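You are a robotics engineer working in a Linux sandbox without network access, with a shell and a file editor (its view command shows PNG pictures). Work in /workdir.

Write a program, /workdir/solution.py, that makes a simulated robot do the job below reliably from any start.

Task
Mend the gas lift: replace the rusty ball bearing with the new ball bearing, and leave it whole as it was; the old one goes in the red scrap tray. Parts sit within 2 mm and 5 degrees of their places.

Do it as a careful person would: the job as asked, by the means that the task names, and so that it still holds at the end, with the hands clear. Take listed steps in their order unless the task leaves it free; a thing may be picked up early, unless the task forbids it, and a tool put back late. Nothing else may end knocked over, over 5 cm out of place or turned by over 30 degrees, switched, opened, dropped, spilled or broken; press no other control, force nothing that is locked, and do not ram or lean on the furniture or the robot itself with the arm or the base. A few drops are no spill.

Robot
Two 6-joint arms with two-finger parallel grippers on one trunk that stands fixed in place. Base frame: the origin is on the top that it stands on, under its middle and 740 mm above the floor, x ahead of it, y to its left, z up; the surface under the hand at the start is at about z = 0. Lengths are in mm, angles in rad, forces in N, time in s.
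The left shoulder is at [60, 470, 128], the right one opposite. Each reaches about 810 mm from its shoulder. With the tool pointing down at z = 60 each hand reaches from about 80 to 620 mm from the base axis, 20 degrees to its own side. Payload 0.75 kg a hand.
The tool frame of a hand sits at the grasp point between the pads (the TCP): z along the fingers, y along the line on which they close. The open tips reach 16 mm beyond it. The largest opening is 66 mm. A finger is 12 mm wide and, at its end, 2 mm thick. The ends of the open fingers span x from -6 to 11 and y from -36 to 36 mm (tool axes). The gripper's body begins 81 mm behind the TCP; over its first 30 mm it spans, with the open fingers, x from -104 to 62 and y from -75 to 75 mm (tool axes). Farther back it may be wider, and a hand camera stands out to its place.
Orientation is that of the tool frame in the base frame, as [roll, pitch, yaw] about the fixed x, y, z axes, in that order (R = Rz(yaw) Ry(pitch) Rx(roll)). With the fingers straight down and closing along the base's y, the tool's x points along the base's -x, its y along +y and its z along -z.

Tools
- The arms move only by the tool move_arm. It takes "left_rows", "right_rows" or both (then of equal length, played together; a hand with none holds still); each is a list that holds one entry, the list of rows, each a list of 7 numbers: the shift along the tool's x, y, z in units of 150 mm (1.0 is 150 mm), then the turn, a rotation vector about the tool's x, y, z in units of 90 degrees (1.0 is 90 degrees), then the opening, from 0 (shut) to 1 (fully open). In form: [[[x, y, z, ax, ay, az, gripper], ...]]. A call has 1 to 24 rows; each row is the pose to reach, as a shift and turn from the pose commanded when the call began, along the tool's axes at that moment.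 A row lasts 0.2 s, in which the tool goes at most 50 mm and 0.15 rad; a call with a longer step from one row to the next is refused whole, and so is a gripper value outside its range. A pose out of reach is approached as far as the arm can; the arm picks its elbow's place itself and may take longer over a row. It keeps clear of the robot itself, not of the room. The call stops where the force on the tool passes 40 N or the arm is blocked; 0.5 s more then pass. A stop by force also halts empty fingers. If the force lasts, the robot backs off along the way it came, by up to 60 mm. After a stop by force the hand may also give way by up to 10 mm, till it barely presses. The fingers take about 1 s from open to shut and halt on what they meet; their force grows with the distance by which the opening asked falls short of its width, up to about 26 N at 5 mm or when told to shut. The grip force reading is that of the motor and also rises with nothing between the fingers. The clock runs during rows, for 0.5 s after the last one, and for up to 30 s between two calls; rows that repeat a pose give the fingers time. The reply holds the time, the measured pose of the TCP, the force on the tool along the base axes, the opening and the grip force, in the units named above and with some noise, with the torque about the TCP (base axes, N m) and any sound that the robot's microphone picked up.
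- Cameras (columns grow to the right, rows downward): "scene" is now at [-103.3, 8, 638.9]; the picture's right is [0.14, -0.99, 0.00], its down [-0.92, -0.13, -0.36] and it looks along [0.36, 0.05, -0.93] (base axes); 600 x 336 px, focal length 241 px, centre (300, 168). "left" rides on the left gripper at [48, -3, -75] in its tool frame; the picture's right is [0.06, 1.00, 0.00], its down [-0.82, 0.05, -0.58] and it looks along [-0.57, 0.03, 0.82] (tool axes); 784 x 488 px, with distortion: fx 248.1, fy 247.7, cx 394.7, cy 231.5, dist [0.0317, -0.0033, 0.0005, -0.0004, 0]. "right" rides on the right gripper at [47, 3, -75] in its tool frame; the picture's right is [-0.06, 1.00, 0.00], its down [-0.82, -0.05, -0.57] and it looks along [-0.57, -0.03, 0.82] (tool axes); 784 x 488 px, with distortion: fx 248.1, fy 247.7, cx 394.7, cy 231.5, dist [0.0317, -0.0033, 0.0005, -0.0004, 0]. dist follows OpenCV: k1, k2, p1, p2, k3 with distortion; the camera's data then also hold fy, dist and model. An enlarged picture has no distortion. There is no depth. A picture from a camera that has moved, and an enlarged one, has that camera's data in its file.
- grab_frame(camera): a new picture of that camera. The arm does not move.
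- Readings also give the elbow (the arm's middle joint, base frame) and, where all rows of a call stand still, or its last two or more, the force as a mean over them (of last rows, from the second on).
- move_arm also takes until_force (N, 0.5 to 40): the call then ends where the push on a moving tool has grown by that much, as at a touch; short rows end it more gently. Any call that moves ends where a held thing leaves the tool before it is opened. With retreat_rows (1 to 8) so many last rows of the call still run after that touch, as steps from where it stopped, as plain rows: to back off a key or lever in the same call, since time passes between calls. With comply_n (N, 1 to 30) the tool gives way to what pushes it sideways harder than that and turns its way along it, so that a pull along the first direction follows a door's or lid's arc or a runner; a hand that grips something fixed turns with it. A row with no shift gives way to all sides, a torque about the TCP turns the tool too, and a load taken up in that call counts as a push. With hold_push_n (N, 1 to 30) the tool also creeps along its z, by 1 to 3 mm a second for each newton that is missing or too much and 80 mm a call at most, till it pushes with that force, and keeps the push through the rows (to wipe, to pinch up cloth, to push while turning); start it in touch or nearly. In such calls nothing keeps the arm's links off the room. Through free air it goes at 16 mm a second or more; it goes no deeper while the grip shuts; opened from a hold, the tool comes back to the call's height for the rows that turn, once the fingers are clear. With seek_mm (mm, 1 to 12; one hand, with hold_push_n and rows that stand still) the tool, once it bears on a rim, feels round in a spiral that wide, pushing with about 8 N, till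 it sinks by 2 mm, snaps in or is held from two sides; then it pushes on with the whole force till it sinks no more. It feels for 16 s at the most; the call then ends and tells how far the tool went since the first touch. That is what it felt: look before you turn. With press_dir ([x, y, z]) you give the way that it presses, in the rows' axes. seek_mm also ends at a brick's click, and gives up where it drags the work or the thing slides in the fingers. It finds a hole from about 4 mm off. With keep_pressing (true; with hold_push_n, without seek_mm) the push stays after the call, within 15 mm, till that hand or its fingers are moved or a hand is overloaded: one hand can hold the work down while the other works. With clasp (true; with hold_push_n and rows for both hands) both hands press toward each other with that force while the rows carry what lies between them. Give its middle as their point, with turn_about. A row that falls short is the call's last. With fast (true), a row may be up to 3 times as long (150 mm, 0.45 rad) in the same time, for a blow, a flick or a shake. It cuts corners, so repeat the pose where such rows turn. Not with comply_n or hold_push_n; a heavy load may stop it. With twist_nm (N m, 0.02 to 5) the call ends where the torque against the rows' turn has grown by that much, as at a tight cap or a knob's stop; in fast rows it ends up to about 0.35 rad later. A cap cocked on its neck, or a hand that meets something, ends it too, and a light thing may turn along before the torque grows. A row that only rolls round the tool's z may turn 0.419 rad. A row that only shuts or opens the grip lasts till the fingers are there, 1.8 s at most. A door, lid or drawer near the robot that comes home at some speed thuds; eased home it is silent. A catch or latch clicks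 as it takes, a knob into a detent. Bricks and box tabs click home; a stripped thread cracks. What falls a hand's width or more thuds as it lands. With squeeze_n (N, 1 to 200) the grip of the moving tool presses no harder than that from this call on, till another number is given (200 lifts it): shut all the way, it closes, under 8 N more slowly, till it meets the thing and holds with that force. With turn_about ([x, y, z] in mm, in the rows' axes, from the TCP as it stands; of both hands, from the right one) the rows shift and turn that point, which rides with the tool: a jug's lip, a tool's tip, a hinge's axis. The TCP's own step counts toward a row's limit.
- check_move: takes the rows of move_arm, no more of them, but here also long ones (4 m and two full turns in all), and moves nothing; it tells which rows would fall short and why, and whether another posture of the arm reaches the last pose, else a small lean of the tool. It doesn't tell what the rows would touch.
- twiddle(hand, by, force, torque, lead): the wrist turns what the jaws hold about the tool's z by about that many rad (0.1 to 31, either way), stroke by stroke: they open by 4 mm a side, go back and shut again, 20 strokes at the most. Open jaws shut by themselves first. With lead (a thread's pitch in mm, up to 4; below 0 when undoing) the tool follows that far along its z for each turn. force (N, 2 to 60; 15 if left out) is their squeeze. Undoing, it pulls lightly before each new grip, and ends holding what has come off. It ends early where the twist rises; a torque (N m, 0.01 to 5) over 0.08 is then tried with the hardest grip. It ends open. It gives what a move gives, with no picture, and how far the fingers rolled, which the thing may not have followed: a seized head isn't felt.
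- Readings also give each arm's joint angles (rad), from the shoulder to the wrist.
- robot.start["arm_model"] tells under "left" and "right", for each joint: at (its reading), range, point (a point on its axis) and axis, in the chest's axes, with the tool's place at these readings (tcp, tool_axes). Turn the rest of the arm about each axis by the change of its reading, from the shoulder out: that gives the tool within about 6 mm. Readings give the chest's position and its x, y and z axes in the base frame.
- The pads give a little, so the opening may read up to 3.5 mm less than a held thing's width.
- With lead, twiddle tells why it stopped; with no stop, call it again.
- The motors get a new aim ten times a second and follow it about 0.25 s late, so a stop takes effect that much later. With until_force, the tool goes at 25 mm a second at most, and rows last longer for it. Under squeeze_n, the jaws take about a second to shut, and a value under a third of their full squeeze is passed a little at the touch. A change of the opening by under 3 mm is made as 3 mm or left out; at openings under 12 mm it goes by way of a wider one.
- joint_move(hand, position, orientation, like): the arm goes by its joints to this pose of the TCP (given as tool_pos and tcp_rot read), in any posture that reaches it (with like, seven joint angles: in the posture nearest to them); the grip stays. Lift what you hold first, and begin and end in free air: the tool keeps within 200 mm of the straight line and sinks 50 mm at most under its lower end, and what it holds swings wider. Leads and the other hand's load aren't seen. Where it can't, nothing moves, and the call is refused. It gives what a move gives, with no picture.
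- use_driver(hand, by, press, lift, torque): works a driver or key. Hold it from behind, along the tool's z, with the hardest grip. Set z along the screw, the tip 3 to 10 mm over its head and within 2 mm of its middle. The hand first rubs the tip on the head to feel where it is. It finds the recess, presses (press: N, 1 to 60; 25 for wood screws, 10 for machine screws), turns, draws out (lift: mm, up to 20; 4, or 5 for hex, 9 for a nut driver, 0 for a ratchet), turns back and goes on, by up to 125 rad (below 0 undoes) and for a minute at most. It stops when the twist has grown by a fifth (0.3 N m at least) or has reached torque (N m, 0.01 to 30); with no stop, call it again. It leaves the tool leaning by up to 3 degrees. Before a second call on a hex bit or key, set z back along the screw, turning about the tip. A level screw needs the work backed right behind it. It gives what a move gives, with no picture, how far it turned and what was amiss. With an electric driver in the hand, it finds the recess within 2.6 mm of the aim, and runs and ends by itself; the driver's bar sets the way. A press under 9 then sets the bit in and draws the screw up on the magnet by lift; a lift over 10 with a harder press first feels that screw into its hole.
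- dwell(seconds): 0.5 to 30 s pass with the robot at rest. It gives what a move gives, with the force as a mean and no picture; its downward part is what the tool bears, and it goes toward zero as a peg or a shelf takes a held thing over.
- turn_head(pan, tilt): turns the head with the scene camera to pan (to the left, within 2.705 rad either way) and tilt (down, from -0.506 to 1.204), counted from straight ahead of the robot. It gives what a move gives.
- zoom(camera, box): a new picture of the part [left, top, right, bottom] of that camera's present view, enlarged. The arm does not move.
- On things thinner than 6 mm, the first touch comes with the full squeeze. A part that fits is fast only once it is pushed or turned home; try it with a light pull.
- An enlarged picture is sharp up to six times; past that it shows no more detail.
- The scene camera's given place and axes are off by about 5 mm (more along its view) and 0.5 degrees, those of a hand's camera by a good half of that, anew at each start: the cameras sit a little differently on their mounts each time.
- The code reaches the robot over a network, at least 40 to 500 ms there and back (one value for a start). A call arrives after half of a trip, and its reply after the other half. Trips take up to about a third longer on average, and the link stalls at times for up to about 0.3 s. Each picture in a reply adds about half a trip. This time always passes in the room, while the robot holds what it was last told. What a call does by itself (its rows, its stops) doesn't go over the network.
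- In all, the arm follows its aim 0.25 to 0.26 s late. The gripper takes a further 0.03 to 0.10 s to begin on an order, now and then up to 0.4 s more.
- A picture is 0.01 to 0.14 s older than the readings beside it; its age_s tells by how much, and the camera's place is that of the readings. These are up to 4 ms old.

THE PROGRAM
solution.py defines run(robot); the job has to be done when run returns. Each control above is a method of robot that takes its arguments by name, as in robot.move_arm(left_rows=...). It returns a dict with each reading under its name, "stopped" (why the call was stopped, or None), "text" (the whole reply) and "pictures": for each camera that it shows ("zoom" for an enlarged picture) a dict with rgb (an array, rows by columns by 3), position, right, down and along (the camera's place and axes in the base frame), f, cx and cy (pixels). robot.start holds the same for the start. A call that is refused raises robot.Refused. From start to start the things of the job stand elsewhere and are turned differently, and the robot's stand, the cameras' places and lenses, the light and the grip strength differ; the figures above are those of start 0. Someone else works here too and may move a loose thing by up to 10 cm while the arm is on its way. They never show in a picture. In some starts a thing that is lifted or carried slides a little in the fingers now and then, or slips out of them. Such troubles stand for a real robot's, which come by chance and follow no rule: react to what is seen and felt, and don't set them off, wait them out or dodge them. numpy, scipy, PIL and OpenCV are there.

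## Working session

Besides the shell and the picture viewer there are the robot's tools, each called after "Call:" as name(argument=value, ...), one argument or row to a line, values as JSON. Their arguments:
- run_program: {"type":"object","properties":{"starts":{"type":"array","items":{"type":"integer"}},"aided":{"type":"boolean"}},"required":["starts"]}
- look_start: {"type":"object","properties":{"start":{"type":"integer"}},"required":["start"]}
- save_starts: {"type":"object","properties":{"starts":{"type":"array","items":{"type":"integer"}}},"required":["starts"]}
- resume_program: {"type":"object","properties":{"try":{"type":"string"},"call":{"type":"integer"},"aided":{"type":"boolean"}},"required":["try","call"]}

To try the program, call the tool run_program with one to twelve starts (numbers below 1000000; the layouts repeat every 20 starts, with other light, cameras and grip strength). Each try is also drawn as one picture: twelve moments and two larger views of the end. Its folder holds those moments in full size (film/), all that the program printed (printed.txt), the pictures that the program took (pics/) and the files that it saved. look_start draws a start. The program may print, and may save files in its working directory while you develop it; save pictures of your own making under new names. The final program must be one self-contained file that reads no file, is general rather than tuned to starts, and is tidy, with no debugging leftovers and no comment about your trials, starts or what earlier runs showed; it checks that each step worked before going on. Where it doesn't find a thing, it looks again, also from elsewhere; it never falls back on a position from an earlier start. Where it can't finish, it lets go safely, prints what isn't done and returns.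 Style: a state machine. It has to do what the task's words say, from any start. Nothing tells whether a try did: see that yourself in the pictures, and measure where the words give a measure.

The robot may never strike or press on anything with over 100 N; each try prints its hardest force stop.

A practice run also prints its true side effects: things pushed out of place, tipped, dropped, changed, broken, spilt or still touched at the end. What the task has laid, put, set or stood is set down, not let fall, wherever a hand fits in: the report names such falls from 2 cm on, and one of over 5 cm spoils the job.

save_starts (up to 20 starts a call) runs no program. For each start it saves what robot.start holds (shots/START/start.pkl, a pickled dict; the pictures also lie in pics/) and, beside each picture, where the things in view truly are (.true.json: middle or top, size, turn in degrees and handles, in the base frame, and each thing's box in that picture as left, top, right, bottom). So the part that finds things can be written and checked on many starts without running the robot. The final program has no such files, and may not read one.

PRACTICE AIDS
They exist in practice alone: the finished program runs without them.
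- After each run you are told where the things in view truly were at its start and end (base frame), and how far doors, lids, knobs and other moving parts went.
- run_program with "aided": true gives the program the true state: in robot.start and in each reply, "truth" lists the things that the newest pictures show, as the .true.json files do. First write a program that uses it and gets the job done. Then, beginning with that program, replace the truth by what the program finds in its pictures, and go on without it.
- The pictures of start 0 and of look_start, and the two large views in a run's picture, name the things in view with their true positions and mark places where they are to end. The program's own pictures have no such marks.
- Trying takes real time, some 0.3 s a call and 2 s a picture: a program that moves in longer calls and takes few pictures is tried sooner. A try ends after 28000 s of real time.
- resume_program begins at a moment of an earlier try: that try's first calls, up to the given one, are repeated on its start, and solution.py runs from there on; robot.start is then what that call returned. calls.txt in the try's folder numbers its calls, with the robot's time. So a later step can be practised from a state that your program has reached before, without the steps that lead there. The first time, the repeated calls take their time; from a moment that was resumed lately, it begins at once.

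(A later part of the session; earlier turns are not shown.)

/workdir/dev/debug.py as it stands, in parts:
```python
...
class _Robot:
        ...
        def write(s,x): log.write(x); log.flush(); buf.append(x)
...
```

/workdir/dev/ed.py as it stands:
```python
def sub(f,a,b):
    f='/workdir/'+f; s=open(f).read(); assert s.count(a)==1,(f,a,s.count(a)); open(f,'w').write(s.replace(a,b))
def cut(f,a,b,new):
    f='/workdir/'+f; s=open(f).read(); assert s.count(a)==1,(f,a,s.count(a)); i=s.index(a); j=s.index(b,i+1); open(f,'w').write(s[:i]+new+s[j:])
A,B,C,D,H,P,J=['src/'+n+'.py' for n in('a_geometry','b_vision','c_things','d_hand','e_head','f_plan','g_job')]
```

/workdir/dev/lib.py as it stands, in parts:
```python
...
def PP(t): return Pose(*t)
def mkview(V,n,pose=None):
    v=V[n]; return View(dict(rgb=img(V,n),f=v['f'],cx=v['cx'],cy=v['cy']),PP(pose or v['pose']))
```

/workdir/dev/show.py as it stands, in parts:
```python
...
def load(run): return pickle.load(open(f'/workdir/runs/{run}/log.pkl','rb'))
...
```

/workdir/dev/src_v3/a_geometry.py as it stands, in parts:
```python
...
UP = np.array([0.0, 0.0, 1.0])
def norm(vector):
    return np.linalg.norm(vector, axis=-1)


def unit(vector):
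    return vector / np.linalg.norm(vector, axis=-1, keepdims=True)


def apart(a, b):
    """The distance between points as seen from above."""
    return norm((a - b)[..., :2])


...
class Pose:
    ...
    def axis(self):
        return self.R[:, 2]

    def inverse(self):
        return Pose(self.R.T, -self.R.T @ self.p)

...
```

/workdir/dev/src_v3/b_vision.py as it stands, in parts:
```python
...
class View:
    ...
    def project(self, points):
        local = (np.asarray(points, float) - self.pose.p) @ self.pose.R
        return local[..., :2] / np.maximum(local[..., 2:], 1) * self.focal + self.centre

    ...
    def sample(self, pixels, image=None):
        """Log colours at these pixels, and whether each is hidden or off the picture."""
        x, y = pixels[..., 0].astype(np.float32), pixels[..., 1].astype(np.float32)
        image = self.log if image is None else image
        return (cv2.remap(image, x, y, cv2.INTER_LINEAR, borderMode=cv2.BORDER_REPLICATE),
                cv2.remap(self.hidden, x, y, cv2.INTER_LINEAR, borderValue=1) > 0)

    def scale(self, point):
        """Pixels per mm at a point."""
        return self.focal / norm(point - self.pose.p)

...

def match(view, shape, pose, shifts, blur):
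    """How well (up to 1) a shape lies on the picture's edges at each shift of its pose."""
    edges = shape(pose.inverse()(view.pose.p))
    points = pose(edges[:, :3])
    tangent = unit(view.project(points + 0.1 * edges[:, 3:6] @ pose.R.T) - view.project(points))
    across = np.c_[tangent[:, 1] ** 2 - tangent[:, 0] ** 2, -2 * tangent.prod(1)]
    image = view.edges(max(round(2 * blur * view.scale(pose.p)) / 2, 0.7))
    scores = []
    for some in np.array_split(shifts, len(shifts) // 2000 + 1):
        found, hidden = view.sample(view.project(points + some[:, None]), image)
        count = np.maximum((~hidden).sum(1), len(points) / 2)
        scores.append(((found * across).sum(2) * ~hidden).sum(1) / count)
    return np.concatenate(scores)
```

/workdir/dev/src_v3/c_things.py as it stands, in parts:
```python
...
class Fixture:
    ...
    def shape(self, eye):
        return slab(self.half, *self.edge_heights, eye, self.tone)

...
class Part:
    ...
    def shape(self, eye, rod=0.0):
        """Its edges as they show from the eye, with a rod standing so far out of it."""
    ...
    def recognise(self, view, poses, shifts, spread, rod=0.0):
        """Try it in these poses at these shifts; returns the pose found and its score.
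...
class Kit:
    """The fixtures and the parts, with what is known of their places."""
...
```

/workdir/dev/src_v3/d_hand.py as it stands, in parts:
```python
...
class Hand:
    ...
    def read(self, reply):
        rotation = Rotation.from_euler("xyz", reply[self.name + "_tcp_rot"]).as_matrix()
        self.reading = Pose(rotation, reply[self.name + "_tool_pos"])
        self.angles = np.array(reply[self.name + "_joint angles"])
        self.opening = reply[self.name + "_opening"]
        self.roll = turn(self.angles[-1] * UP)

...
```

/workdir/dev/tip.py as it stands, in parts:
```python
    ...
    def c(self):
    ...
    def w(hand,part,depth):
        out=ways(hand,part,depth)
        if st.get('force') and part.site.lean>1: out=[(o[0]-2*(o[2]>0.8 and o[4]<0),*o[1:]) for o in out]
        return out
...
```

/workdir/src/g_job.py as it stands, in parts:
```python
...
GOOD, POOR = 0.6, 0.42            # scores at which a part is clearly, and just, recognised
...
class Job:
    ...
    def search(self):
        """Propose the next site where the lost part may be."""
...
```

Call:
run_program(
  starts=[1,3,6,8,12,17,18,19],
  aided=true,
)

```text
start 1: the program ran to its end; ended at 305 s after 221 calls; force stops 0; side effects: none; picture: runs/041_start1/film.png
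truly, at the start (base frame, mm): gas lift stand middle [204.0, -151.0, 79.0], turned -124.0 degrees; new ball bearing middle [204.0, 125.0, 27.0], turned -89.0 degrees; lift column middle [204.0, -151.0, 88.0], turned -124.0 degrees; brass end washer middle [204.0, -151.0, 143.0], turned -124.0 degrees; retaining cap middle [204.0, -151.0, 156.0], turned -124.0 degrees; scrap tray top [236.0, 268.0, 4.0], turned -87.0 degrees; gas lift leaflet middle [473.0, 53.0, 133.0], turned -94.0 degrees; red scrap tray middle [236.0, 268.0, 18.0], turned -87.0 degrees; bearing board middle [255.0, 76.0, 14.0], turned -89.0 degrees
truly, at the end (base frame, mm): gas lift stand middle [204.0, -151.0, 79.0], turned -124.0 degrees; rod bumper middle [204.0, -151.0, 107.0], turned -124.0 degrees; dark race washer middle [204.0, -151.0, 120.0], turned -124.0 degrees; new ball bearing middle [204.0, 125.0, 27.0], turned -89.0 degrees; bright race washer middle [203.0, -152.0, 134.0], turned -124.0 degrees; lift column middle [307.0, -262.0, 53.0], turned -149.0 degrees; brass end washer middle [239.0, 70.0, 15.0], turned -116.0 degrees; retaining cap middle [254.0, 9.0, 21.0], turned -121.0 degrees; rusty ball bearing middle [204.0, -152.0, 127.0], turned -124.0 degrees; scrap tray top [236.0, 268.0, 4.0], turned -87.0 degrees; gas lift leaflet middle [473.0, 53.0, 133.0], turned -94.0 degrees; bearing board middle [255.0, 76.0, 14.0], turned -89.0 degrees; red scrap tray middle [236.0, 268.0, 18.0], turned -87.0 degrees
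INJECT 4.667865935280823 True [ 265.92 -267.92  104.36]
Trouble in CARRY: injected
Trouble in APPROACH: the column is not where it was
RECOVERED real 402 s

start 3: the program ran to its end; ended at 284 s after 386 calls; force stops 0; side effects: none; picture: runs/041_start3/film.png
truly, at the start (base frame, mm): gas lift stand middle [108.0, -266.0, 79.0], turned -79.0 degrees; new ball bearing middle [155.0, 64.0, 27.0], turned -90.0 degrees; lift column middle [108.0, -266.0, 88.0], turned -79.0 degrees; brass end washer middle [108.0, -266.0, 143.0], turned -79.0 degrees; retaining cap middle [108.0, -266.0, 156.0], turned -79.0 degrees; scrap tray top [159.0, 233.0, 4.0], turned -75.0 degrees; red scrap tray middle [159.0, 233.0, 18.0], turned -75.0 degrees
truly, at the end (base frame, mm): gas lift stand middle [108.0, -266.0, 79.0], turned -79.0 degrees; new ball bearing middle [155.0, 64.0, 27.0], turned -90.0 degrees; bright race washer middle [108.0, -266.0, 134.0], turned -79.0 degrees; lift column middle [253.0, -446.0, 53.0], turned -86.0 degrees; brass end washer middle [189.0, 8.0, 15.0], turned -77.0 degrees; retaining cap middle [206.0, -52.0, 21.0], turned -83.0 degrees; scrap tray top [159.0, 233.0, 4.0], turned -75.0 degrees; red scrap tray middle [159.0, 233.0, 18.0], turned -75.0 degrees
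INJECT 3.085908162760664 True [ 262.58 -198.01  101.05]
Trouble in CARRY: injected
RECOVERED real 420 s

start 6: the program ran to its end; ended at 187 s after 152 calls; force stops 0; side effects: none; picture: runs/041_start6/film.png
truly, at the start (base frame, mm): gas lift stand middle [155.0, -330.0, 79.0], turned -89.0 degrees; new ball bearing middle [189.0, -17.0, 27.0], turned -81.0 degrees; lift column middle [155.0, -330.0, 88.0], turned -89.0 degrees; brass end washer middle [155.0, -330.0, 143.0], turned -89.0 degrees; retaining cap middle [155.0, -330.0, 156.0], turned -89.0 degrees; scrap tray top [237.0, 181.0, 4.0], turned -74.0 degrees; gas lift leaflet middle [477.0, -90.0, 133.0], turned -88.0 degrees; red scrap tray middle [237.0, 181.0, 18.0], turned -74.0 degrees
truly, at the end (base frame, mm): gas lift stand middle [155.0, -330.0, 79.0], turned -89.0 degrees; rod bumper middle [155.0, -330.0, 107.0], turned -90.0 degrees; new ball bearing middle [189.0, -17.0, 27.0], turned -81.0 degrees; bright race washer middle [156.0, -329.0, 134.0], turned -90.0 degrees; lift column middle [304.0, -330.0, 53.0], turned -119.0 degrees; brass end washer middle [232.0, -69.0, 15.0], turned -78.0 degrees; retaining cap middle [255.0, -126.0, 21.0], turned -85.0 degrees; scrap tray top [237.0, 181.0, 4.0], turned -74.0 degrees; gas lift leaflet middle [477.0, -90.0, 133.0], turned -88.0 degrees; bearing board middle [246.0, -59.0, 14.0], turned -81.0 degrees; red scrap tray middle [237.0, 181.0, 18.0], turned -74.0 degrees
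INJECT 1.0128057754387076 False [ 344.75 -356.53  101.5 ]
Trouble in CARRY: injected
RECOVERED real 298 s

start 8: the program ran to its end; ended at 169 s after 150 calls; force stops 0; side effects: none; picture: runs/041_start8/film.png
truly, at the start (base frame, mm): gas lift stand middle [151.0, -248.0, 79.0], turned -68.0 degrees; new ball bearing middle [100.0, 15.0, 27.0], turned -90.0 degrees; lift column middle [151.0, -248.0, 88.0], turned -68.0 degrees; brass end washer middle [151.0, -248.0, 143.0], turned -68.0 degrees; retaining cap middle [151.0, -248.0, 156.0], turned -68.0 degrees; scrap tray top [123.0, 168.0, 4.0], turned -77.0 degrees
truly, at the end (base frame, mm): gas lift stand middle [151.0, -248.0, 79.0], turned -68.0 degrees; rod bumper middle [151.0, -247.0, 107.0], turned -68.0 degrees; new ball bearing middle [100.0, 15.0, 27.0], turned -90.0 degrees; bright race washer middle [151.0, -247.0, 134.0], turned -67.0 degrees; lift column middle [294.0, -373.0, 53.0], turned -111.0 degrees; brass end washer middle [136.0, -44.0, 15.0], turned -55.0 degrees; retaining cap middle [153.0, -102.0, 21.0], turned -59.0 degrees; scrap tray top [123.0, 168.0, 4.0], turned -77.0 degrees; gas lift leaflet middle [375.0, -22.0, 133.0], turned -91.0 degrees; bearing board middle [150.0, -35.0, 14.0], turned -90.0 degrees
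INJECT 3.4581804371644376 False [ 263.27 -321.28  100.93]
Trouble in CARRY: injected
RECOVERED real 263 s

start 12: the program ran to its end; ended at 182 s after 151 calls; force stops 0; side effects: none; picture: runs/041_start12/film.png
truly, at the start (base frame, mm): gas lift stand middle [169.0, -305.0, 79.0], turned -159.0 degrees; new ball bearing middle [147.0, 16.0, 27.0], turned -89.0 degrees; lift column middle [169.0, -305.0, 88.0], turned -159.0 degrees; brass end washer middle [169.0, -305.0, 143.0], turned -159.0 degrees; retaining cap middle [169.0, -305.0, 156.0], turned -159.0 degrees; scrap tray top [111.0, 166.0, 4.0], turned -93.0 degrees; gas lift leaflet middle [419.0, -76.0, 133.0], turned -94.0 degrees
truly, at the end (base frame, mm): gas lift stand middle [169.0, -305.0, 79.0], turned -159.0 degrees; rod bumper middle [169.0, -305.0, 107.0], turned -159.0 degrees; new ball bearing middle [147.0, 16.0, 27.0], turned -89.0 degrees; bright race washer middle [169.0, -305.0, 134.0], turned -159.0 degrees; lift column middle [320.0, -358.0, 53.0], turned 175.0 degrees; brass end washer middle [182.0, -40.0, 15.0], turned -136.0 degrees; retaining cap middle [198.0, -99.0, 21.0], turned -143.0 degrees; scrap tray top [111.0, 166.0, 4.0], turned -93.0 degrees; gas lift leaflet middle [419.0, -76.0, 133.0], turned -94.0 degrees; bearing board middle [198.0, -33.0, 14.0], turned -89.0 degrees
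INJECT 3.4929236582422694 True [ 320.65 -321.53  102.97]
Trouble in CARRY: injected
RECOVERED real 260 s

start 17: the program ran to its end; ended at 214 s after 154 calls; force stops 0; side effects: none; picture: runs/041_start17/film.png
truly, at the start (base frame, mm): gas lift stand middle [260.0, -303.0, 79.0], turned -108.0 degrees; new ball bearing middle [199.0, -40.0, 27.0], turned -94.0 degrees; lift column middle [260.0, -303.0, 88.0], turned -108.0 degrees; brass end washer middle [260.0, -303.0, 143.0], turned -108.0 degrees; retaining cap middle [260.0, -303.0, 156.0], turned -108.0 degrees; scrap tray top [198.0, 121.0, 4.0], turned -88.0 degrees; gas lift leaflet middle [474.0, -115.0, 133.0], turned -89.0 degrees
truly, at the end (base frame, mm): gas lift stand middle [260.0, -303.0, 79.0], turned -108.0 degrees; rod bumper middle [260.0, -303.0, 107.0], turned -108.0 degrees; dark race washer middle [260.0, -303.0, 120.0], turned -108.0 degrees; new ball bearing middle [199.0, -40.0, 27.0], turned -94.0 degrees; bright race washer middle [260.0, -303.0, 134.0], turned -109.0 degrees; lift column middle [269.0, -470.0, 53.0], turned -152.0 degrees; brass end washer middle [228.0, -100.0, 15.0], turned -81.0 degrees; retaining cap middle [238.0, -160.0, 21.0], turned -87.0 degrees; rusty ball bearing middle [260.0, -303.0, 127.0], turned -108.0 degrees; scrap tray top [198.0, 121.0, 4.0], turned -88.0 degrees; bearing board middle [245.0, -94.0, 14.0], turned -94.0 degrees; gas lift leaflet middle [474.0, -115.0, 133.0], turned -89.0 degrees
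INJECT 1.35656282452419 False [ 329.21 -480.14  101.32]
Trouble in CARRY: injected
RECOVERED real 286 s

start 18: the program ran to its end; ended at 205 s after 174 calls; force stops 0; side effects: none; picture: runs/041_start18/film.png
truly, at the start (base frame, mm): gas lift stand middle [129.0, -306.0, 79.0], turned -86.0 degrees; new ball bearing middle [156.0, -14.0, 27.0], turned -100.0 degrees; lift column middle [129.0, -306.0, 88.0], turned -86.0 degrees; brass end washer middle [129.0, -306.0, 143.0], turned -86.0 degrees; retaining cap middle [129.0, -306.0, 156.0], turned -86.0 degrees; scrap tray top [186.0, 183.0, 4.0], turned -110.0 degrees; gas lift leaflet middle [422.0, -78.0, 133.0], turned -88.0 degrees; bearing board middle [196.0, -72.0, 14.0], turned -100.0 degrees; red scrap tray middle [186.0, 183.0, 18.0], turned -110.0 degrees
truly, at the end (base frame, mm): gas lift stand middle [129.0, -306.0, 79.0], turned -86.0 degrees; rod bumper middle [129.0, -306.0, 107.0], turned -86.0 degrees; new ball bearing middle [156.0, -14.0, 27.0], turned -100.0 degrees; bright race washer middle [129.0, -306.0, 134.0], turned -85.0 degrees; lift column middle [291.0, -408.0, 53.0], turned -134.0 degrees; brass end washer middle [180.0, -79.0, 15.0], turned -79.0 degrees; retaining cap middle [185.0, -138.0, 21.0], turned -81.0 degrees; scrap tray top [186.0, 183.0, 4.0], turned -110.0 degrees; gas lift leaflet middle [422.0, -78.0, 133.0], turned -88.0 degrees; bearing board middle [196.0, -72.0, 14.0], turned -100.0 degrees; red scrap tray middle [186.0, 183.0, 18.0], turned -110.0 degrees
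Trouble in CARRY: the brass washer slipped out of the fingers
INJECT 5.680477810070762 False [ 251.5  -453.66  108.06]
Trouble in CARRY: injected
RECOVERED real 311 s

start 19: the program ran to its end; ended at 200 s after 152 calls; force stops 0; side effects: none; picture: runs/041_start19/film.png
truly, at the start (base frame, mm): gas lift stand middle [223.0, -271.0, 79.0], turned -95.0 degrees; new ball bearing middle [217.0, 43.0, 27.0], turned -102.0 degrees; lift column middle [223.0, -271.0, 88.0], turned -95.0 degrees; brass end washer middle [223.0, -271.0, 143.0], turned -95.0 degrees; retaining cap middle [223.0, -271.0, 156.0], turned -95.0 degrees; scrap tray top [220.0, 222.0, 4.0], turned -73.0 degrees; red scrap tray middle [220.0, 222.0, 18.0], turned -73.0 degrees
truly, at the end (base frame, mm): gas lift stand middle [223.0, -271.0, 79.0], turned -95.0 degrees; rod bumper middle [223.0, -271.0, 107.0], turned -95.0 degrees; dark race washer middle [223.0, -271.0, 120.0], turned -95.0 degrees; new ball bearing middle [217.0, 43.0, 27.0], turned -102.0 degrees; bright race washer middle [223.0, -270.0, 134.0], turned -97.0 degrees; lift column middle [72.0, -240.0, 53.0], turned -65.0 degrees; brass end washer middle [246.0, -27.0, 15.0], turned -77.0 degrees; retaining cap middle [238.0, -85.0, 21.0], turned -78.0 degrees; rusty ball bearing middle [223.0, -271.0, 127.0], turned -95.0 degrees; scrap tray top [220.0, 222.0, 4.0], turned -73.0 degrees; bearing board middle [255.0, -16.0, 14.0], turned -102.0 degrees; red scrap tray middle [220.0, 222.0, 18.0], turned -73.0 degrees
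INJECT 3.0486976223639557 True [  85.52 -196.35  101.96]
Trouble in CARRY: injected
RECOVERED real 284 s
```

```bash
cd /workdir && cat > dev/sum3.py <<'EOF'
import sys,re,glob
for d in sorted(glob.glob(f'/workdir/runs/{sys.argv[1]}*'),key=lambda d:int(d.split('start')[1])):
    if len(sys.argv)>2 and d.split('start')[1] not in sys.argv[2:]: continue
    out=[];st='';on=False
    for l in open(d+'/log.txt'):
        l=re.sub(' +',' ',l.strip())
        if l.startswith('=='): w=l.split(); st=w[1][:2]; continue
        if l.startswith('INJECT'): on=True; continue
        if not on: continue
        r=lambda s: re.sub(r'(\d)\.\d*(?=[ \]])',r'\1',s).replace('[ ','[')
        if l.startswith('fit#') and ' P:' in l and st!='se':
            out.append(st+l.split(' ')[0][3:]+'='+re.search(r'share (\S+)',l)[1][1:]+('*' if int(re.search(r' n (\d+)',l)[1])>1 else ''))
        elif l.startswith('PLAN'): out.append('\n  '+r(l[5:].split(' cpu')[0]).replace('tilt ','t').replace('heading ','h').replace('lean ','L'))
        elif l.startswith('TRUTH'):
            t='T'+r(l[l.index('['):]).replace('.0','').split('] [')[0]
            if t not in out: out.append(t)
        elif l.startswith(('Trouble','RECOV','Not','Time')) and 'injected' not in l: out.append(l[:70])
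    print('##',d.split('/')[-1],' '.join(out))
EOF
python3 dev/sum3.py 041 1 3; python3 dev/sum3.py 040 2 10
```

```text
## 041_start1 T[315, -256, 53] 0 [0, 105] in#39=.65* in#40=.49* in#41=.48* 
  right t40 h38 from [276 -143 37] L92 to [240 -341 23] L90 None ap#43=.15 ap#44=.42* 
  right t20 h88 from [211 -147 75] L68 to [240 -341 23] L90 None ap#46=.37 ap#47=.51* 
  right t-29 h-7 from [299 -156 65] L74 to [280 -390 105] L0 None ap#49=.29 ap#50=.40* Trouble in APPROACH: the column is not where it was in#52=.47* in#53=.32* in#56=.59* in#57=.63* 
  right t-0 h0 from [326 -263 105 ] L0 to [320 -270 105] L0 None ap#58=.68 gr#59=.66 li#60=.73 li#61=.70 in#62=.70 T[307, -262, 53] 0 [0, 105] RECOVERED
## 041_start3 T[257, -182, 25] 90 [-3, 53] in#40=.57* in#41=.57* in#42=.62* 
  right t-35 h113 from [195 -191 25 ] L89 to [280 -449 105] L0 None ap#43=.14 ap#44=.85* 
  left t45 h-26 from [259 -242 30] L86 to [72 163 23] L90 None ap#45=.44 ap#46=.67* 
  right t-30 h24 from [263 -135 23] L91 to [280 -449 105] L0 None ap#47=.90 
  right t-20 h26 from [276 -132 23] L92 to [280 -449 105] L0 None ap#48=.87 gr#49=.91 li#50=.89 li#51=.87 in#52=.50 in#53=.69* in#54=.69 T[253, -446, 53] 0 [0, 105] RECOVERED
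## 040_start2 T[220, -288, 25] 90 [-8, 58] in#38=.62* in#39=.67* in#40=.62* 
  right t-40 h-75 from [258 -337 21] L111 to [280 -449 105] L0 None ap#41=.37 ap#42=.73* 
  right t-40 h-103 from [251 -341 23] L98 to [280 -449 105] L0 None ap#43=.83 gr#44=.83 li#45=.84 Trouble in CARRY: the column slipped out of the fingers T[294, -419, 25] 90 [-4, 54] in#48=.76* in#49=.77* 
  right t-40 h14 from [347 -401 23] L91 to [340 -449 105] L0 None ap#50=.80 gr#51=.80 li#52=.80 li#53=.82 in#54=.65 T[337, -437, 53] 0 [0, 105] RECOVERED
## 040_start10 T[220, -364, 25] 90 [-9, 59] in#40=.60* in#41=.49* in#42=.51* 
  right t45 h51 from [211 -418 33] L84 to [220 -330 105] L0 None ap#43=.14 ap#44=.49* 
  right t50 h64 from [209 -426 25] L89 to [220 -330 105] L0 None ap#45=.43 ap#46=.52* gr#47=.50 li#48=.39 li#49=.73* li#50=.74 in#51=.72 T[226, -326, 53] 0 [0, 105] RECOVERED
```

```bash
cd /workdir && grep -E "^ *fit#(3[6-9]|4[0-4]) " runs/041_start1/log.txt | awk '{$1=$1};1' | sed -E 's/moved.* at/at/' | cut -c1-90; python3 dev/show.py 3 041_start1 37 38 39 40 41 44; cp m.png m1.png; python3 dev/show.py 3 041_start3 38 40 41 42 44 46; cp m.png m2.png; python3 -c "
from PIL import Image
a,b=Image.open('m1.png'),Image.open('m2.png'); c=Image.new('RGB',(a.width,a.height+b.height)); c.paste(a,(0,0)); c.paste(b,(0,a.height)); c.resize((1500,int(c.height*1500/c.width))).save('m.png')"
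```

```text
fit#36 P:column [39] share 0.61 at [ 2.88 -0.18 -9.22] lean 180 n 1 col [0.01 0.06]
fit#37 P:column [40] share 0.84 at [ 316.95 -262.26 107.35] lean 0 n 74 col [-0.02 0.05]
fit#38 P:column [40] share 0.74 at [ 325.08 -267.26 97.06] lean 0 n 74 col [0. 0.06]
fit#39 P:column [41] share 0.65 at [ 366.4 -267.01 28.76] lean 104 n 74 col [-0.01 0.04]
fit#40 P:column [42] share 0.49 at [ 260.11 -193.89 26.11] lean 118 n 74 col [-0.38 -0.12]
fit#41 P:column [43] share 0.48 at [ 279.03 -248.46 40.75] lean 88 n 74 col [-0.03 0.02]
fit#42 stand [44] share 0.92 at [ 222.39 -158.05 2.21]
fit#43 P:column [45] share 0.15 at [ 282.15 -145.64 40.49] lean 92 n 1 col [-0.03 0.02]
fit#44 P:column [45] share 0.42 at [ 294.07 -199.48 34.3 ] lean 112 n 74 col [-0.08 -0.04]
```

View /workdir/m.png

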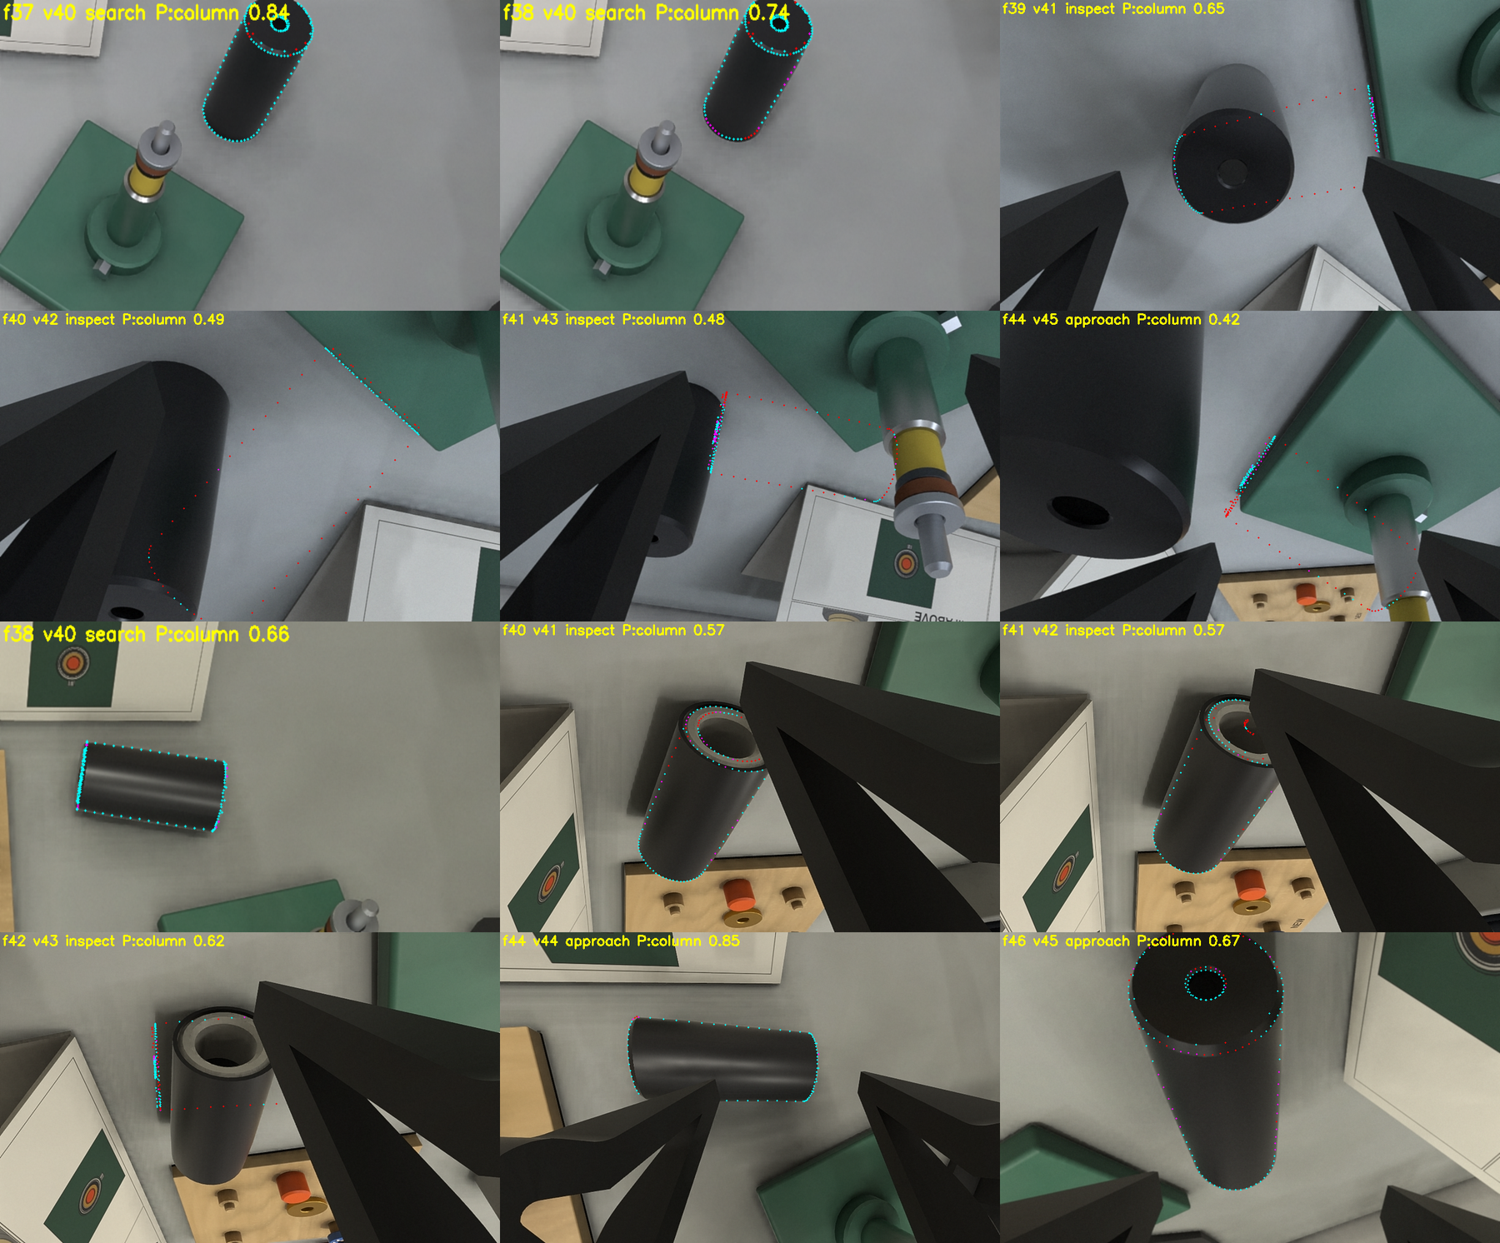

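```bash
cd /workdir && ls dev; grep -l "args" dev/*.py; cat dev/show.py | head -30; du -sh runs; df -h /workdir | tail -1
```

```text
askew.py
base0.py
bench.py
blocked.py
bundle.py
core0.py
debug.py
drop.json
drop.py
ed.py
err0.py
fing.py
fing2.py
fric.py
good_021.py
lg.sh
lib.py
mock.py
mont.py
moved.py
near.json
near.py
pnp0.py
prof.py
prof2.py
res40.py
rings.py
show.py
src_v1
src_v2
src_v3
sum.py
sum2.py
sum3.py
t.py
t1.py
t2.py
t3.py
tip.py
topple.py
why.py
dev/bench.py
dev/debug.py
dev/good_021.py
import sys,pickle,cv2,numpy as np
from PIL import Image
def load(run): return pickle.load(open(f'/workdir/runs/{run}/log.pkl','rb'))
def img(V,n): return cv2.imdecode(V[n]['jpg'],1)
def overlay(L,V,k):
    out=[]
    for n,uv,vis,tr,sh,_ in L[k]['ov']:
        im=img(V,n).copy()
        for p,v,t,s in zip(uv,vis,tr,sh):
            if v: cv2.circle(im,tuple(np.round(p).astype(int)),1,(255,0,0) if t==0 else (0,255,255) if abs(s)<2 else (255,0,255),-1)
        cv2.putText(im,f"f{k} v{n} {L[k]['state']} {L[k]['name']} {L[k]['share']:.2f}",(4,20),0,.7,(255,255,0),2); out.append(im)
    return out
def sheet(ims,cols=3,w=1800):
    ims=[cv2.resize(i,(784,488)) for i in ims]
    while len(ims)%cols: ims.append(ims[0]*0)
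    W=np.vstack([np.hstack(ims[k:k+cols]) for k in range(0,len(ims),cols)])
    w=min(w,W.shape[1])
    Image.fromarray(W).resize((w,int(w*W.shape[0]/W.shape[1])),Image.LANCZOS).save('/workdir/m.png')
if __name__=='__main__':
    ims=[]
    for a in sys.argv[2:]:
        if '_start' in a: L,V=load(a)
        elif a[0]=='v':
            im=img(V,int(a[1:])).copy(); cv2.putText(im,a,(4,20),0,.7,(255,255,0),2); ims.append(im)
        else: ims+=overlay(L,V,int(a))
    sheet(ims,int(sys.argv[1]))
13G	runs
/dev/vda        252G   14G   68G  17% /
```

```bash
cd /workdir && cat dev/bench.py; cat dev/lib.py | head -30; python3 - <<'EOF'
import glob,re
from collections import Counter
c=Counter()
for f in sorted(glob.glob('/workdir/runs/0[2-4]*/log.txt')):
    run=f.split('/')[-2][:3]
    for l in open(f):
        m=re.match(r'\s*fit#\d+ P:(column|retaining) .* n (\d+)',l)
        if m and int(m[2])>20: c[run,m[1][:3]]+=1
print(sorted(c.items()))
EOF
```

```text
from lib import *
import time
kit=Kit(); part=kit.column
rows=[]
for run in (0,6,9,10,15,17):
    L,V=load(f'020_start{run}'); out=[]
    for k,l in enumerate(L):
        if l['name']!='P:column' or l['n']>1: continue
        n=l['ov'][0][0]; v=V[n]; view=mkview(V,n,l['ov'][0][5]); view.log-=v['white']
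        hold=l['state'] in('lift','set_down'); tool=Pose() if hold else PP(v['tool'])
        p0=PP(l['pose0']); stand=PP(v['fixtures'][0])
        world=PP(v['tool'])*p0 if hold else p0
        rod=(158-world.p[2])*(norm((world.p-stand.p)[:2])<5)
        for side in(-1,1): view.hide(tool(finger(side,v['opening'])))
        if hold:
            if rod<5 and l['state']!='lift': continue
            args=(lattice((3,1,4),.5),[.02,.04,.01,1,1,1])
        elif l['state']=='grasp': args=(lattice((4,4,0),.5),[1e-4]*3+[1,1,.5 if rod>0 else 2])
        elif rod>0: continue
        else: s=part.radius/18; args=(lattice((12,12,8),(s,s,4)),[1e-4]*3+[1,1,2])
        p,sc=part.recognise(view,[p0],*args,rod)
        d=p.p-l['pose'][1]
        out.append(f"{k}{l['state'][0]} {l['share']:.2f}>{sc:.2f}"+(f" {d.round(1)}" if norm(d)>1.5 else ''))
    print(run,' | '.join(out).replace('0.','.'))
import sys,glob,pickle,numpy as np,cv2
sys.path.insert(0,'/workdir/dev')
exec(''.join(open(f).read() for f in sorted(glob.glob('/workdir/src/*.py'))))
from show import load,img,sheet
np.set_printoptions(precision=2,suppress=True,linewidth=200)
def PP(t): return Pose(*t)
def mkview(V,n,pose=None):
    v=V[n]; return View(dict(rgb=img(V,n),f=v['f'],cx=v['cx'],cy=v['cy']),PP(pose or v['pose']))
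[(('020', 'col'), 7), (('022', 'col'), 31), (('022', 'ret'), 13), (('023', 'col'), 28), (('023', 'ret'), 58), (('024', 'ret'), 16), (('029', 'col'), 11), (('030', 'col'), 34), (('030', 'ret'), 6), (('033', 'ret'), 6), (('039', 'col'), 25), (('040', 'col'), 56), (('041', 'col'), 47)]
```

```bash
cd /workdir && cat > dev/colscore.py <<'EOF'
from lib import *
kit=Kit()
def wmatch(view,shape,pose,blur,crowd):
    edges=shape(pose.inverse()(view.pose.p)); points=pose(edges[:,:3]); px=view.project(points)
    tangent=unit(view.project(points+0.1*edges[:,3:6]@pose.R.T)-px)
    across=np.c_[tangent[:,1]**2-tangent[:,0]**2,-2*tangent.prod(1)]
    image=view.edges(max(round(2*blur*view.scale(pose.p))/2,0.7))
    w=1/(norm(px-px[:,None])<=crowd*view.scale(pose.p)).sum(1)
    found,hidden=view.sample(px[None],image)
    return (((found*across).sum(2)*~hidden)@w/np.maximum(~hidden@w,w.sum()/2))[0]
rows=[]
for d in sorted(glob.glob('/workdir/runs/0[34]*/log.pkl')):
    run=d.split('/')[-2]
    if run[:3] not in('030','039','040','041'): continue
    L,V=load(run)
    for k,l in enumerate(L):
        if l['name'] not in('P:column','P:retaining') or 'mask' not in l or l['share']<0.3: continue
        part=kit.column if 'col' in l['name'] else kit.cap
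        n=l['ov'][0][0]; v=V[n]; view=mkview(V,n,l['ov'][0][5]); view.log-=v['white']; view.hidden=cv2.imdecode(l['mask'],0).astype(np.float32)
        pose=PP(l['pose']); rod=l['args'][3]; shape=lambda e:part.shape(e,rod)
        s=[wmatch(view,shape,pose,0.3,c*part.radius) for c in(0,1/12,1/8,1/6)]
        eye=pose.inverse()(view.pose.p); graze=min(abs(unit(eye-z*UP)[2]) for z in(0,-part.height))
        ok=None
        if v['truth'] and l['state'] not in('lift','line_up','set_down'):
            for t in v['truth']:
                if part.name.split()[-1] in t['name']:
                    ok=bool(apart(np.array(t['centre']),pose(part.middle))<30 and abs(abs(pose.axis[2])-abs(np.cos(np.radians(t['tilt']))))<0.25)
        rows.append((run,k,part.name[:3],l['state'],l['n'],ok,graze,s))
pickle.dump(rows,open('/tmp/rows.pkl','wb'))
EOF
cd dev && time python3 colscore.py && python3 - <<'EOF'
import pickle,numpy as np
np.set_printoptions(precision=2,suppress=True,linewidth=200)
R=pickle.load(open('/tmp/rows.pkl','rb'))
def show(t,sel):
    S=np.array([r[7] for r in sel]); 
    if len(S): print('%-26s'%t,len(S),*[np.percentile(S[:,c],[0,5,50,95,100]) for c in(0,1,3)])
for p in('col','ret'):
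    for st in('approach','grasp','lift','line_up','inspect'):
        show(p+' n1 '+st,[r for r in R if r[2]==p and r[4]==1 and r[3]==st and r[7][0]>.5])
    show(p+' near ok',[r for r in R if r[2]==p and r[4]>20 and r[5] is True and r[6]>.08])
    show(p+' near ok graze',[r for r in R if r[2]==p and r[4]>20 and r[5] is True and r[6]<=.08])
    show(p+' near bad',[r for r in R if r[2]==p and r[4]>20 and r[5] is False and r[6]>.08])
    show(p+' near bad graze',[r for r in R if r[2]==p and r[4]>20 and r[5] is False and r[6]<=.08])
EOF
```

```text
col n1 approach            80 [0.63 0.65 0.75 0.87 0.92] [0.67 0.69 0.82 0.9  0.93] [0.65 0.68 0.8  0.91 0.92]
col n1 grasp               76 [0.5  0.63 0.74 0.82 0.91] [0.46 0.77 0.83 0.88 0.93] [0.53 0.7  0.78 0.86 0.93]
col n1 lift                112 [0.55 0.61 0.72 0.85 0.91] [0.46 0.69 0.77 0.87 0.92] [0.55 0.64 0.75 0.83 0.91]
col n1 line_up             60 [0.6  0.64 0.75 0.84 0.88] [0.54 0.72 0.81 0.88 0.93] [0.62 0.67 0.79 0.88 0.9 ]
col n1 inspect             47 [0.61 0.64 0.69 0.78 0.84] [0.67 0.69 0.74 0.87 0.88] [0.64 0.67 0.71 0.83 0.86]
col near ok                85 [0.54 0.59 0.7  0.85 0.9 ] [0.49 0.62 0.73 0.89 0.93] [0.37 0.63 0.73 0.88 0.93]
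col near ok graze          6 [0.64 0.64 0.71 0.72 0.72] [0.37 0.46 0.78 0.78 0.78] [0.23 0.37 0.81 0.82 0.82]
col near bad               13 [0.4  0.4  0.51 0.7  0.74] [0.23 0.31 0.47 0.7  0.71] [0.28 0.29 0.42 0.67 0.68]
col near bad graze         32 [0.37 0.4  0.54 0.73 0.81] [0.19 0.22 0.36 0.51 0.75] [0.1  0.12 0.23 0.52 0.68]
ret n1 approach            53 [0.64 0.82 0.86 0.91 0.95] [0.76 0.81 0.85 0.91 0.95] [0.77 0.8  0.85 0.91 0.95]
ret n1 grasp               52 [0.69 0.81 0.85 0.87 0.95] [0.79 0.8  0.84 0.86 0.97] [0.77 0.78 0.82 0.86 0.96]
ret n1 lift                50 [0.75 0.77 0.83 0.89 0.97] [0.72 0.75 0.81 0.88 0.97] [0.7  0.75 0.82 0.89 0.97]
ret n1 line_up             61 [0.66 0.75 0.87 0.9  0.98] [0.7  0.74 0.87 0.9  0.98] [0.7  0.72 0.87 0.91 0.98]
ret n1 inspect             49 [0.8  0.82 0.84 0.88 0.89] [0.79 0.81 0.83 0.87 0.88] [0.77 0.79 0.81 0.86 0.88]
ret near ok                6 [0.8  0.81 0.86 0.92 0.92] [0.78 0.78 0.83 0.91 0.92] [0.81 0.82 0.85 0.89 0.9 ]
real	0m55.730s
user	0m52.012s
sys	0m1.326s
```

```bash
cd /workdir && cat > /tmp/e.py <<'EOF'
import sys; sys.path.insert(0,'/workdir/dev')
from ed import *
s=open('/workdir/'+B).read(); i=s.index('def match(')
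s=s[:i]+'''def match(view, shape, pose, shifts, blur):
    """How well (up to 1) a shape lies on the picture's edges at each shift of its pose.

    Points that crowd in the picture, as those of a circle seen edge-on, share one vote.
    """
    edges, scale = shape(pose.inverse()(view.pose.p)), view.scale(pose.p)
    points = pose(edges[:, :3])
    pixels = view.project(points)
    votes = 1 / (norm(pixels - pixels[:, None]) <= scale * np.ptp(edges[:, 2]) / 25).sum(1)
    tangent = unit(view.project(points + 0.1 * edges[:, 3:6] @ pose.R.T) - pixels)
    across = np.c_[tangent[:, 1] ** 2 - tangent[:, 0] ** 2, -2 * tangent.prod(1)]
    image = view.edges(max(round(2 * blur * scale) / 2, 0.7))
    scores = []
    for some in np.array_split(shifts, len(shifts) // 2000 + 1):
        found, hidden = view.sample(view.project(points + some[:, None]), image)
        count = np.maximum(~hidden @ votes, votes.sum() / 2)
        scores.append(((found * across).sum(2) * ~hidden) @ votes / count)
    return np.concatenate(scores)


'''
open('/workdir/'+B,'w').write(s)
EOF
python3 /tmp/e.py; cat > dev/colnear.py <<'EOF'
from lib import *
kit=Kit(); part=kit.column; res=Counter()
for d in sorted(glob.glob('/workdir/runs/04[01]*/log.pkl'))[int(sys.argv[1])::2]:
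    run=d.split('/')[-2]; L,V=load(run); out=[]
    for k,l in enumerate(L):
        if l['name']!='P:column' or l['n']<20: continue
        n=l['ov'][0][0]; v=V[n]; view=mkview(V,n,l['ov'][0][5]); view.log-=v['white']; view.hidden=cv2.imdecode(l['mask'],0).astype(np.float32)
        poses,shifts,spread,rod=l['args']; pose,s=part.recognise(view,[PP(p) for p in poses],shifts.astype(float),spread,rod)
        T=[t for w in V[n:n+3] if w['truth'] for t in w['truth'] if 'column' in t['name']]
        if not T: continue
        t=T[0]
        def ok(p): return apart(np.array(t['centre']),p(part.middle))<30 and abs(abs(p.axis[2])-abs(np.cos(np.radians(t['tilt']))))<0.25
        a=('ok' if ok(PP(l['pose'])) else 'BAD') if l['share']>POOR else 'none'; b=('ok' if ok(pose) else 'BAD') if s>POOR else 'none'
        res[a,b]+=1
        if b!='ok' or s<0.6: out.append(f"{k}{l['state'][:2]} {a} {l['share']:.2f}>{b} {s:.2f}")
    if out: print(run,' | '.join(out))
print(res)
EOF
cd dev; (python3 colnear.py 0 > /tmp/c0 2>&1 & python3 colnear.py 1 > /tmp/c1 2>&1; wait); cat /tmp/c0 /tmp/c1
```

```text
040_start10 41in BAD 0.49>ok 0.49 | 44ap ok 0.49>ok 0.48 | 46ap BAD 0.52>none 0.41
040_start18 37se BAD 0.58>BAD 0.42
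040_start2 38in BAD 0.62>BAD 0.71 | 40in BAD 0.62>BAD 0.68
040_start6 51se none 0.35>BAD 0.62
041_start1 40in BAD 0.49>none 0.34 | 41in BAD 0.48>none 0.30 | 44ap BAD 0.42>none 0.39 | 47ap BAD 0.51>BAD 0.47 | 50ap none 0.40>BAD 0.44 | 52in BAD 0.47>none 0.31 | 53in none 0.32>none 0.28
041_start17 37se BAD 0.45>BAD 0.59
041_start6 38se BAD 0.51>BAD 0.56 | 39se none 0.38>BAD 0.62
Counter({('ok', 'ok'): 39, ('BAD', 'BAD'): 6, ('BAD', 'none'): 5, ('BAD', 'ok'): 3, ('none', 'BAD'): 3, ('none', 'none'): 1})
040_start1 37se none 0.42>BAD 0.54
040_start12 38se BAD 0.46>ok 0.52 | 39se none 0.38>BAD 0.45
040_start8 37se BAD 0.44>BAD 0.44
041_start12 38se none 0.36>BAD 0.44
041_start18 44se BAD 0.50>BAD 0.59
041_start3 40in ok 0.57>ok 0.57 | 42in ok 0.62>ok 0.51
041_start8 36se BAD 0.46>BAD 0.43 | 37se BAD 0.46>BAD 0.55
Counter({('ok', 'ok'): 38, ('BAD', 'BAD'): 4, ('none', 'BAD'): 3, ('BAD', 'ok'): 1})
```

```bash
cd /workdir && python3 dev/show.py 3 040_start2 38 39 42 040_start10 41 44 47
```

```text
(no output)
```

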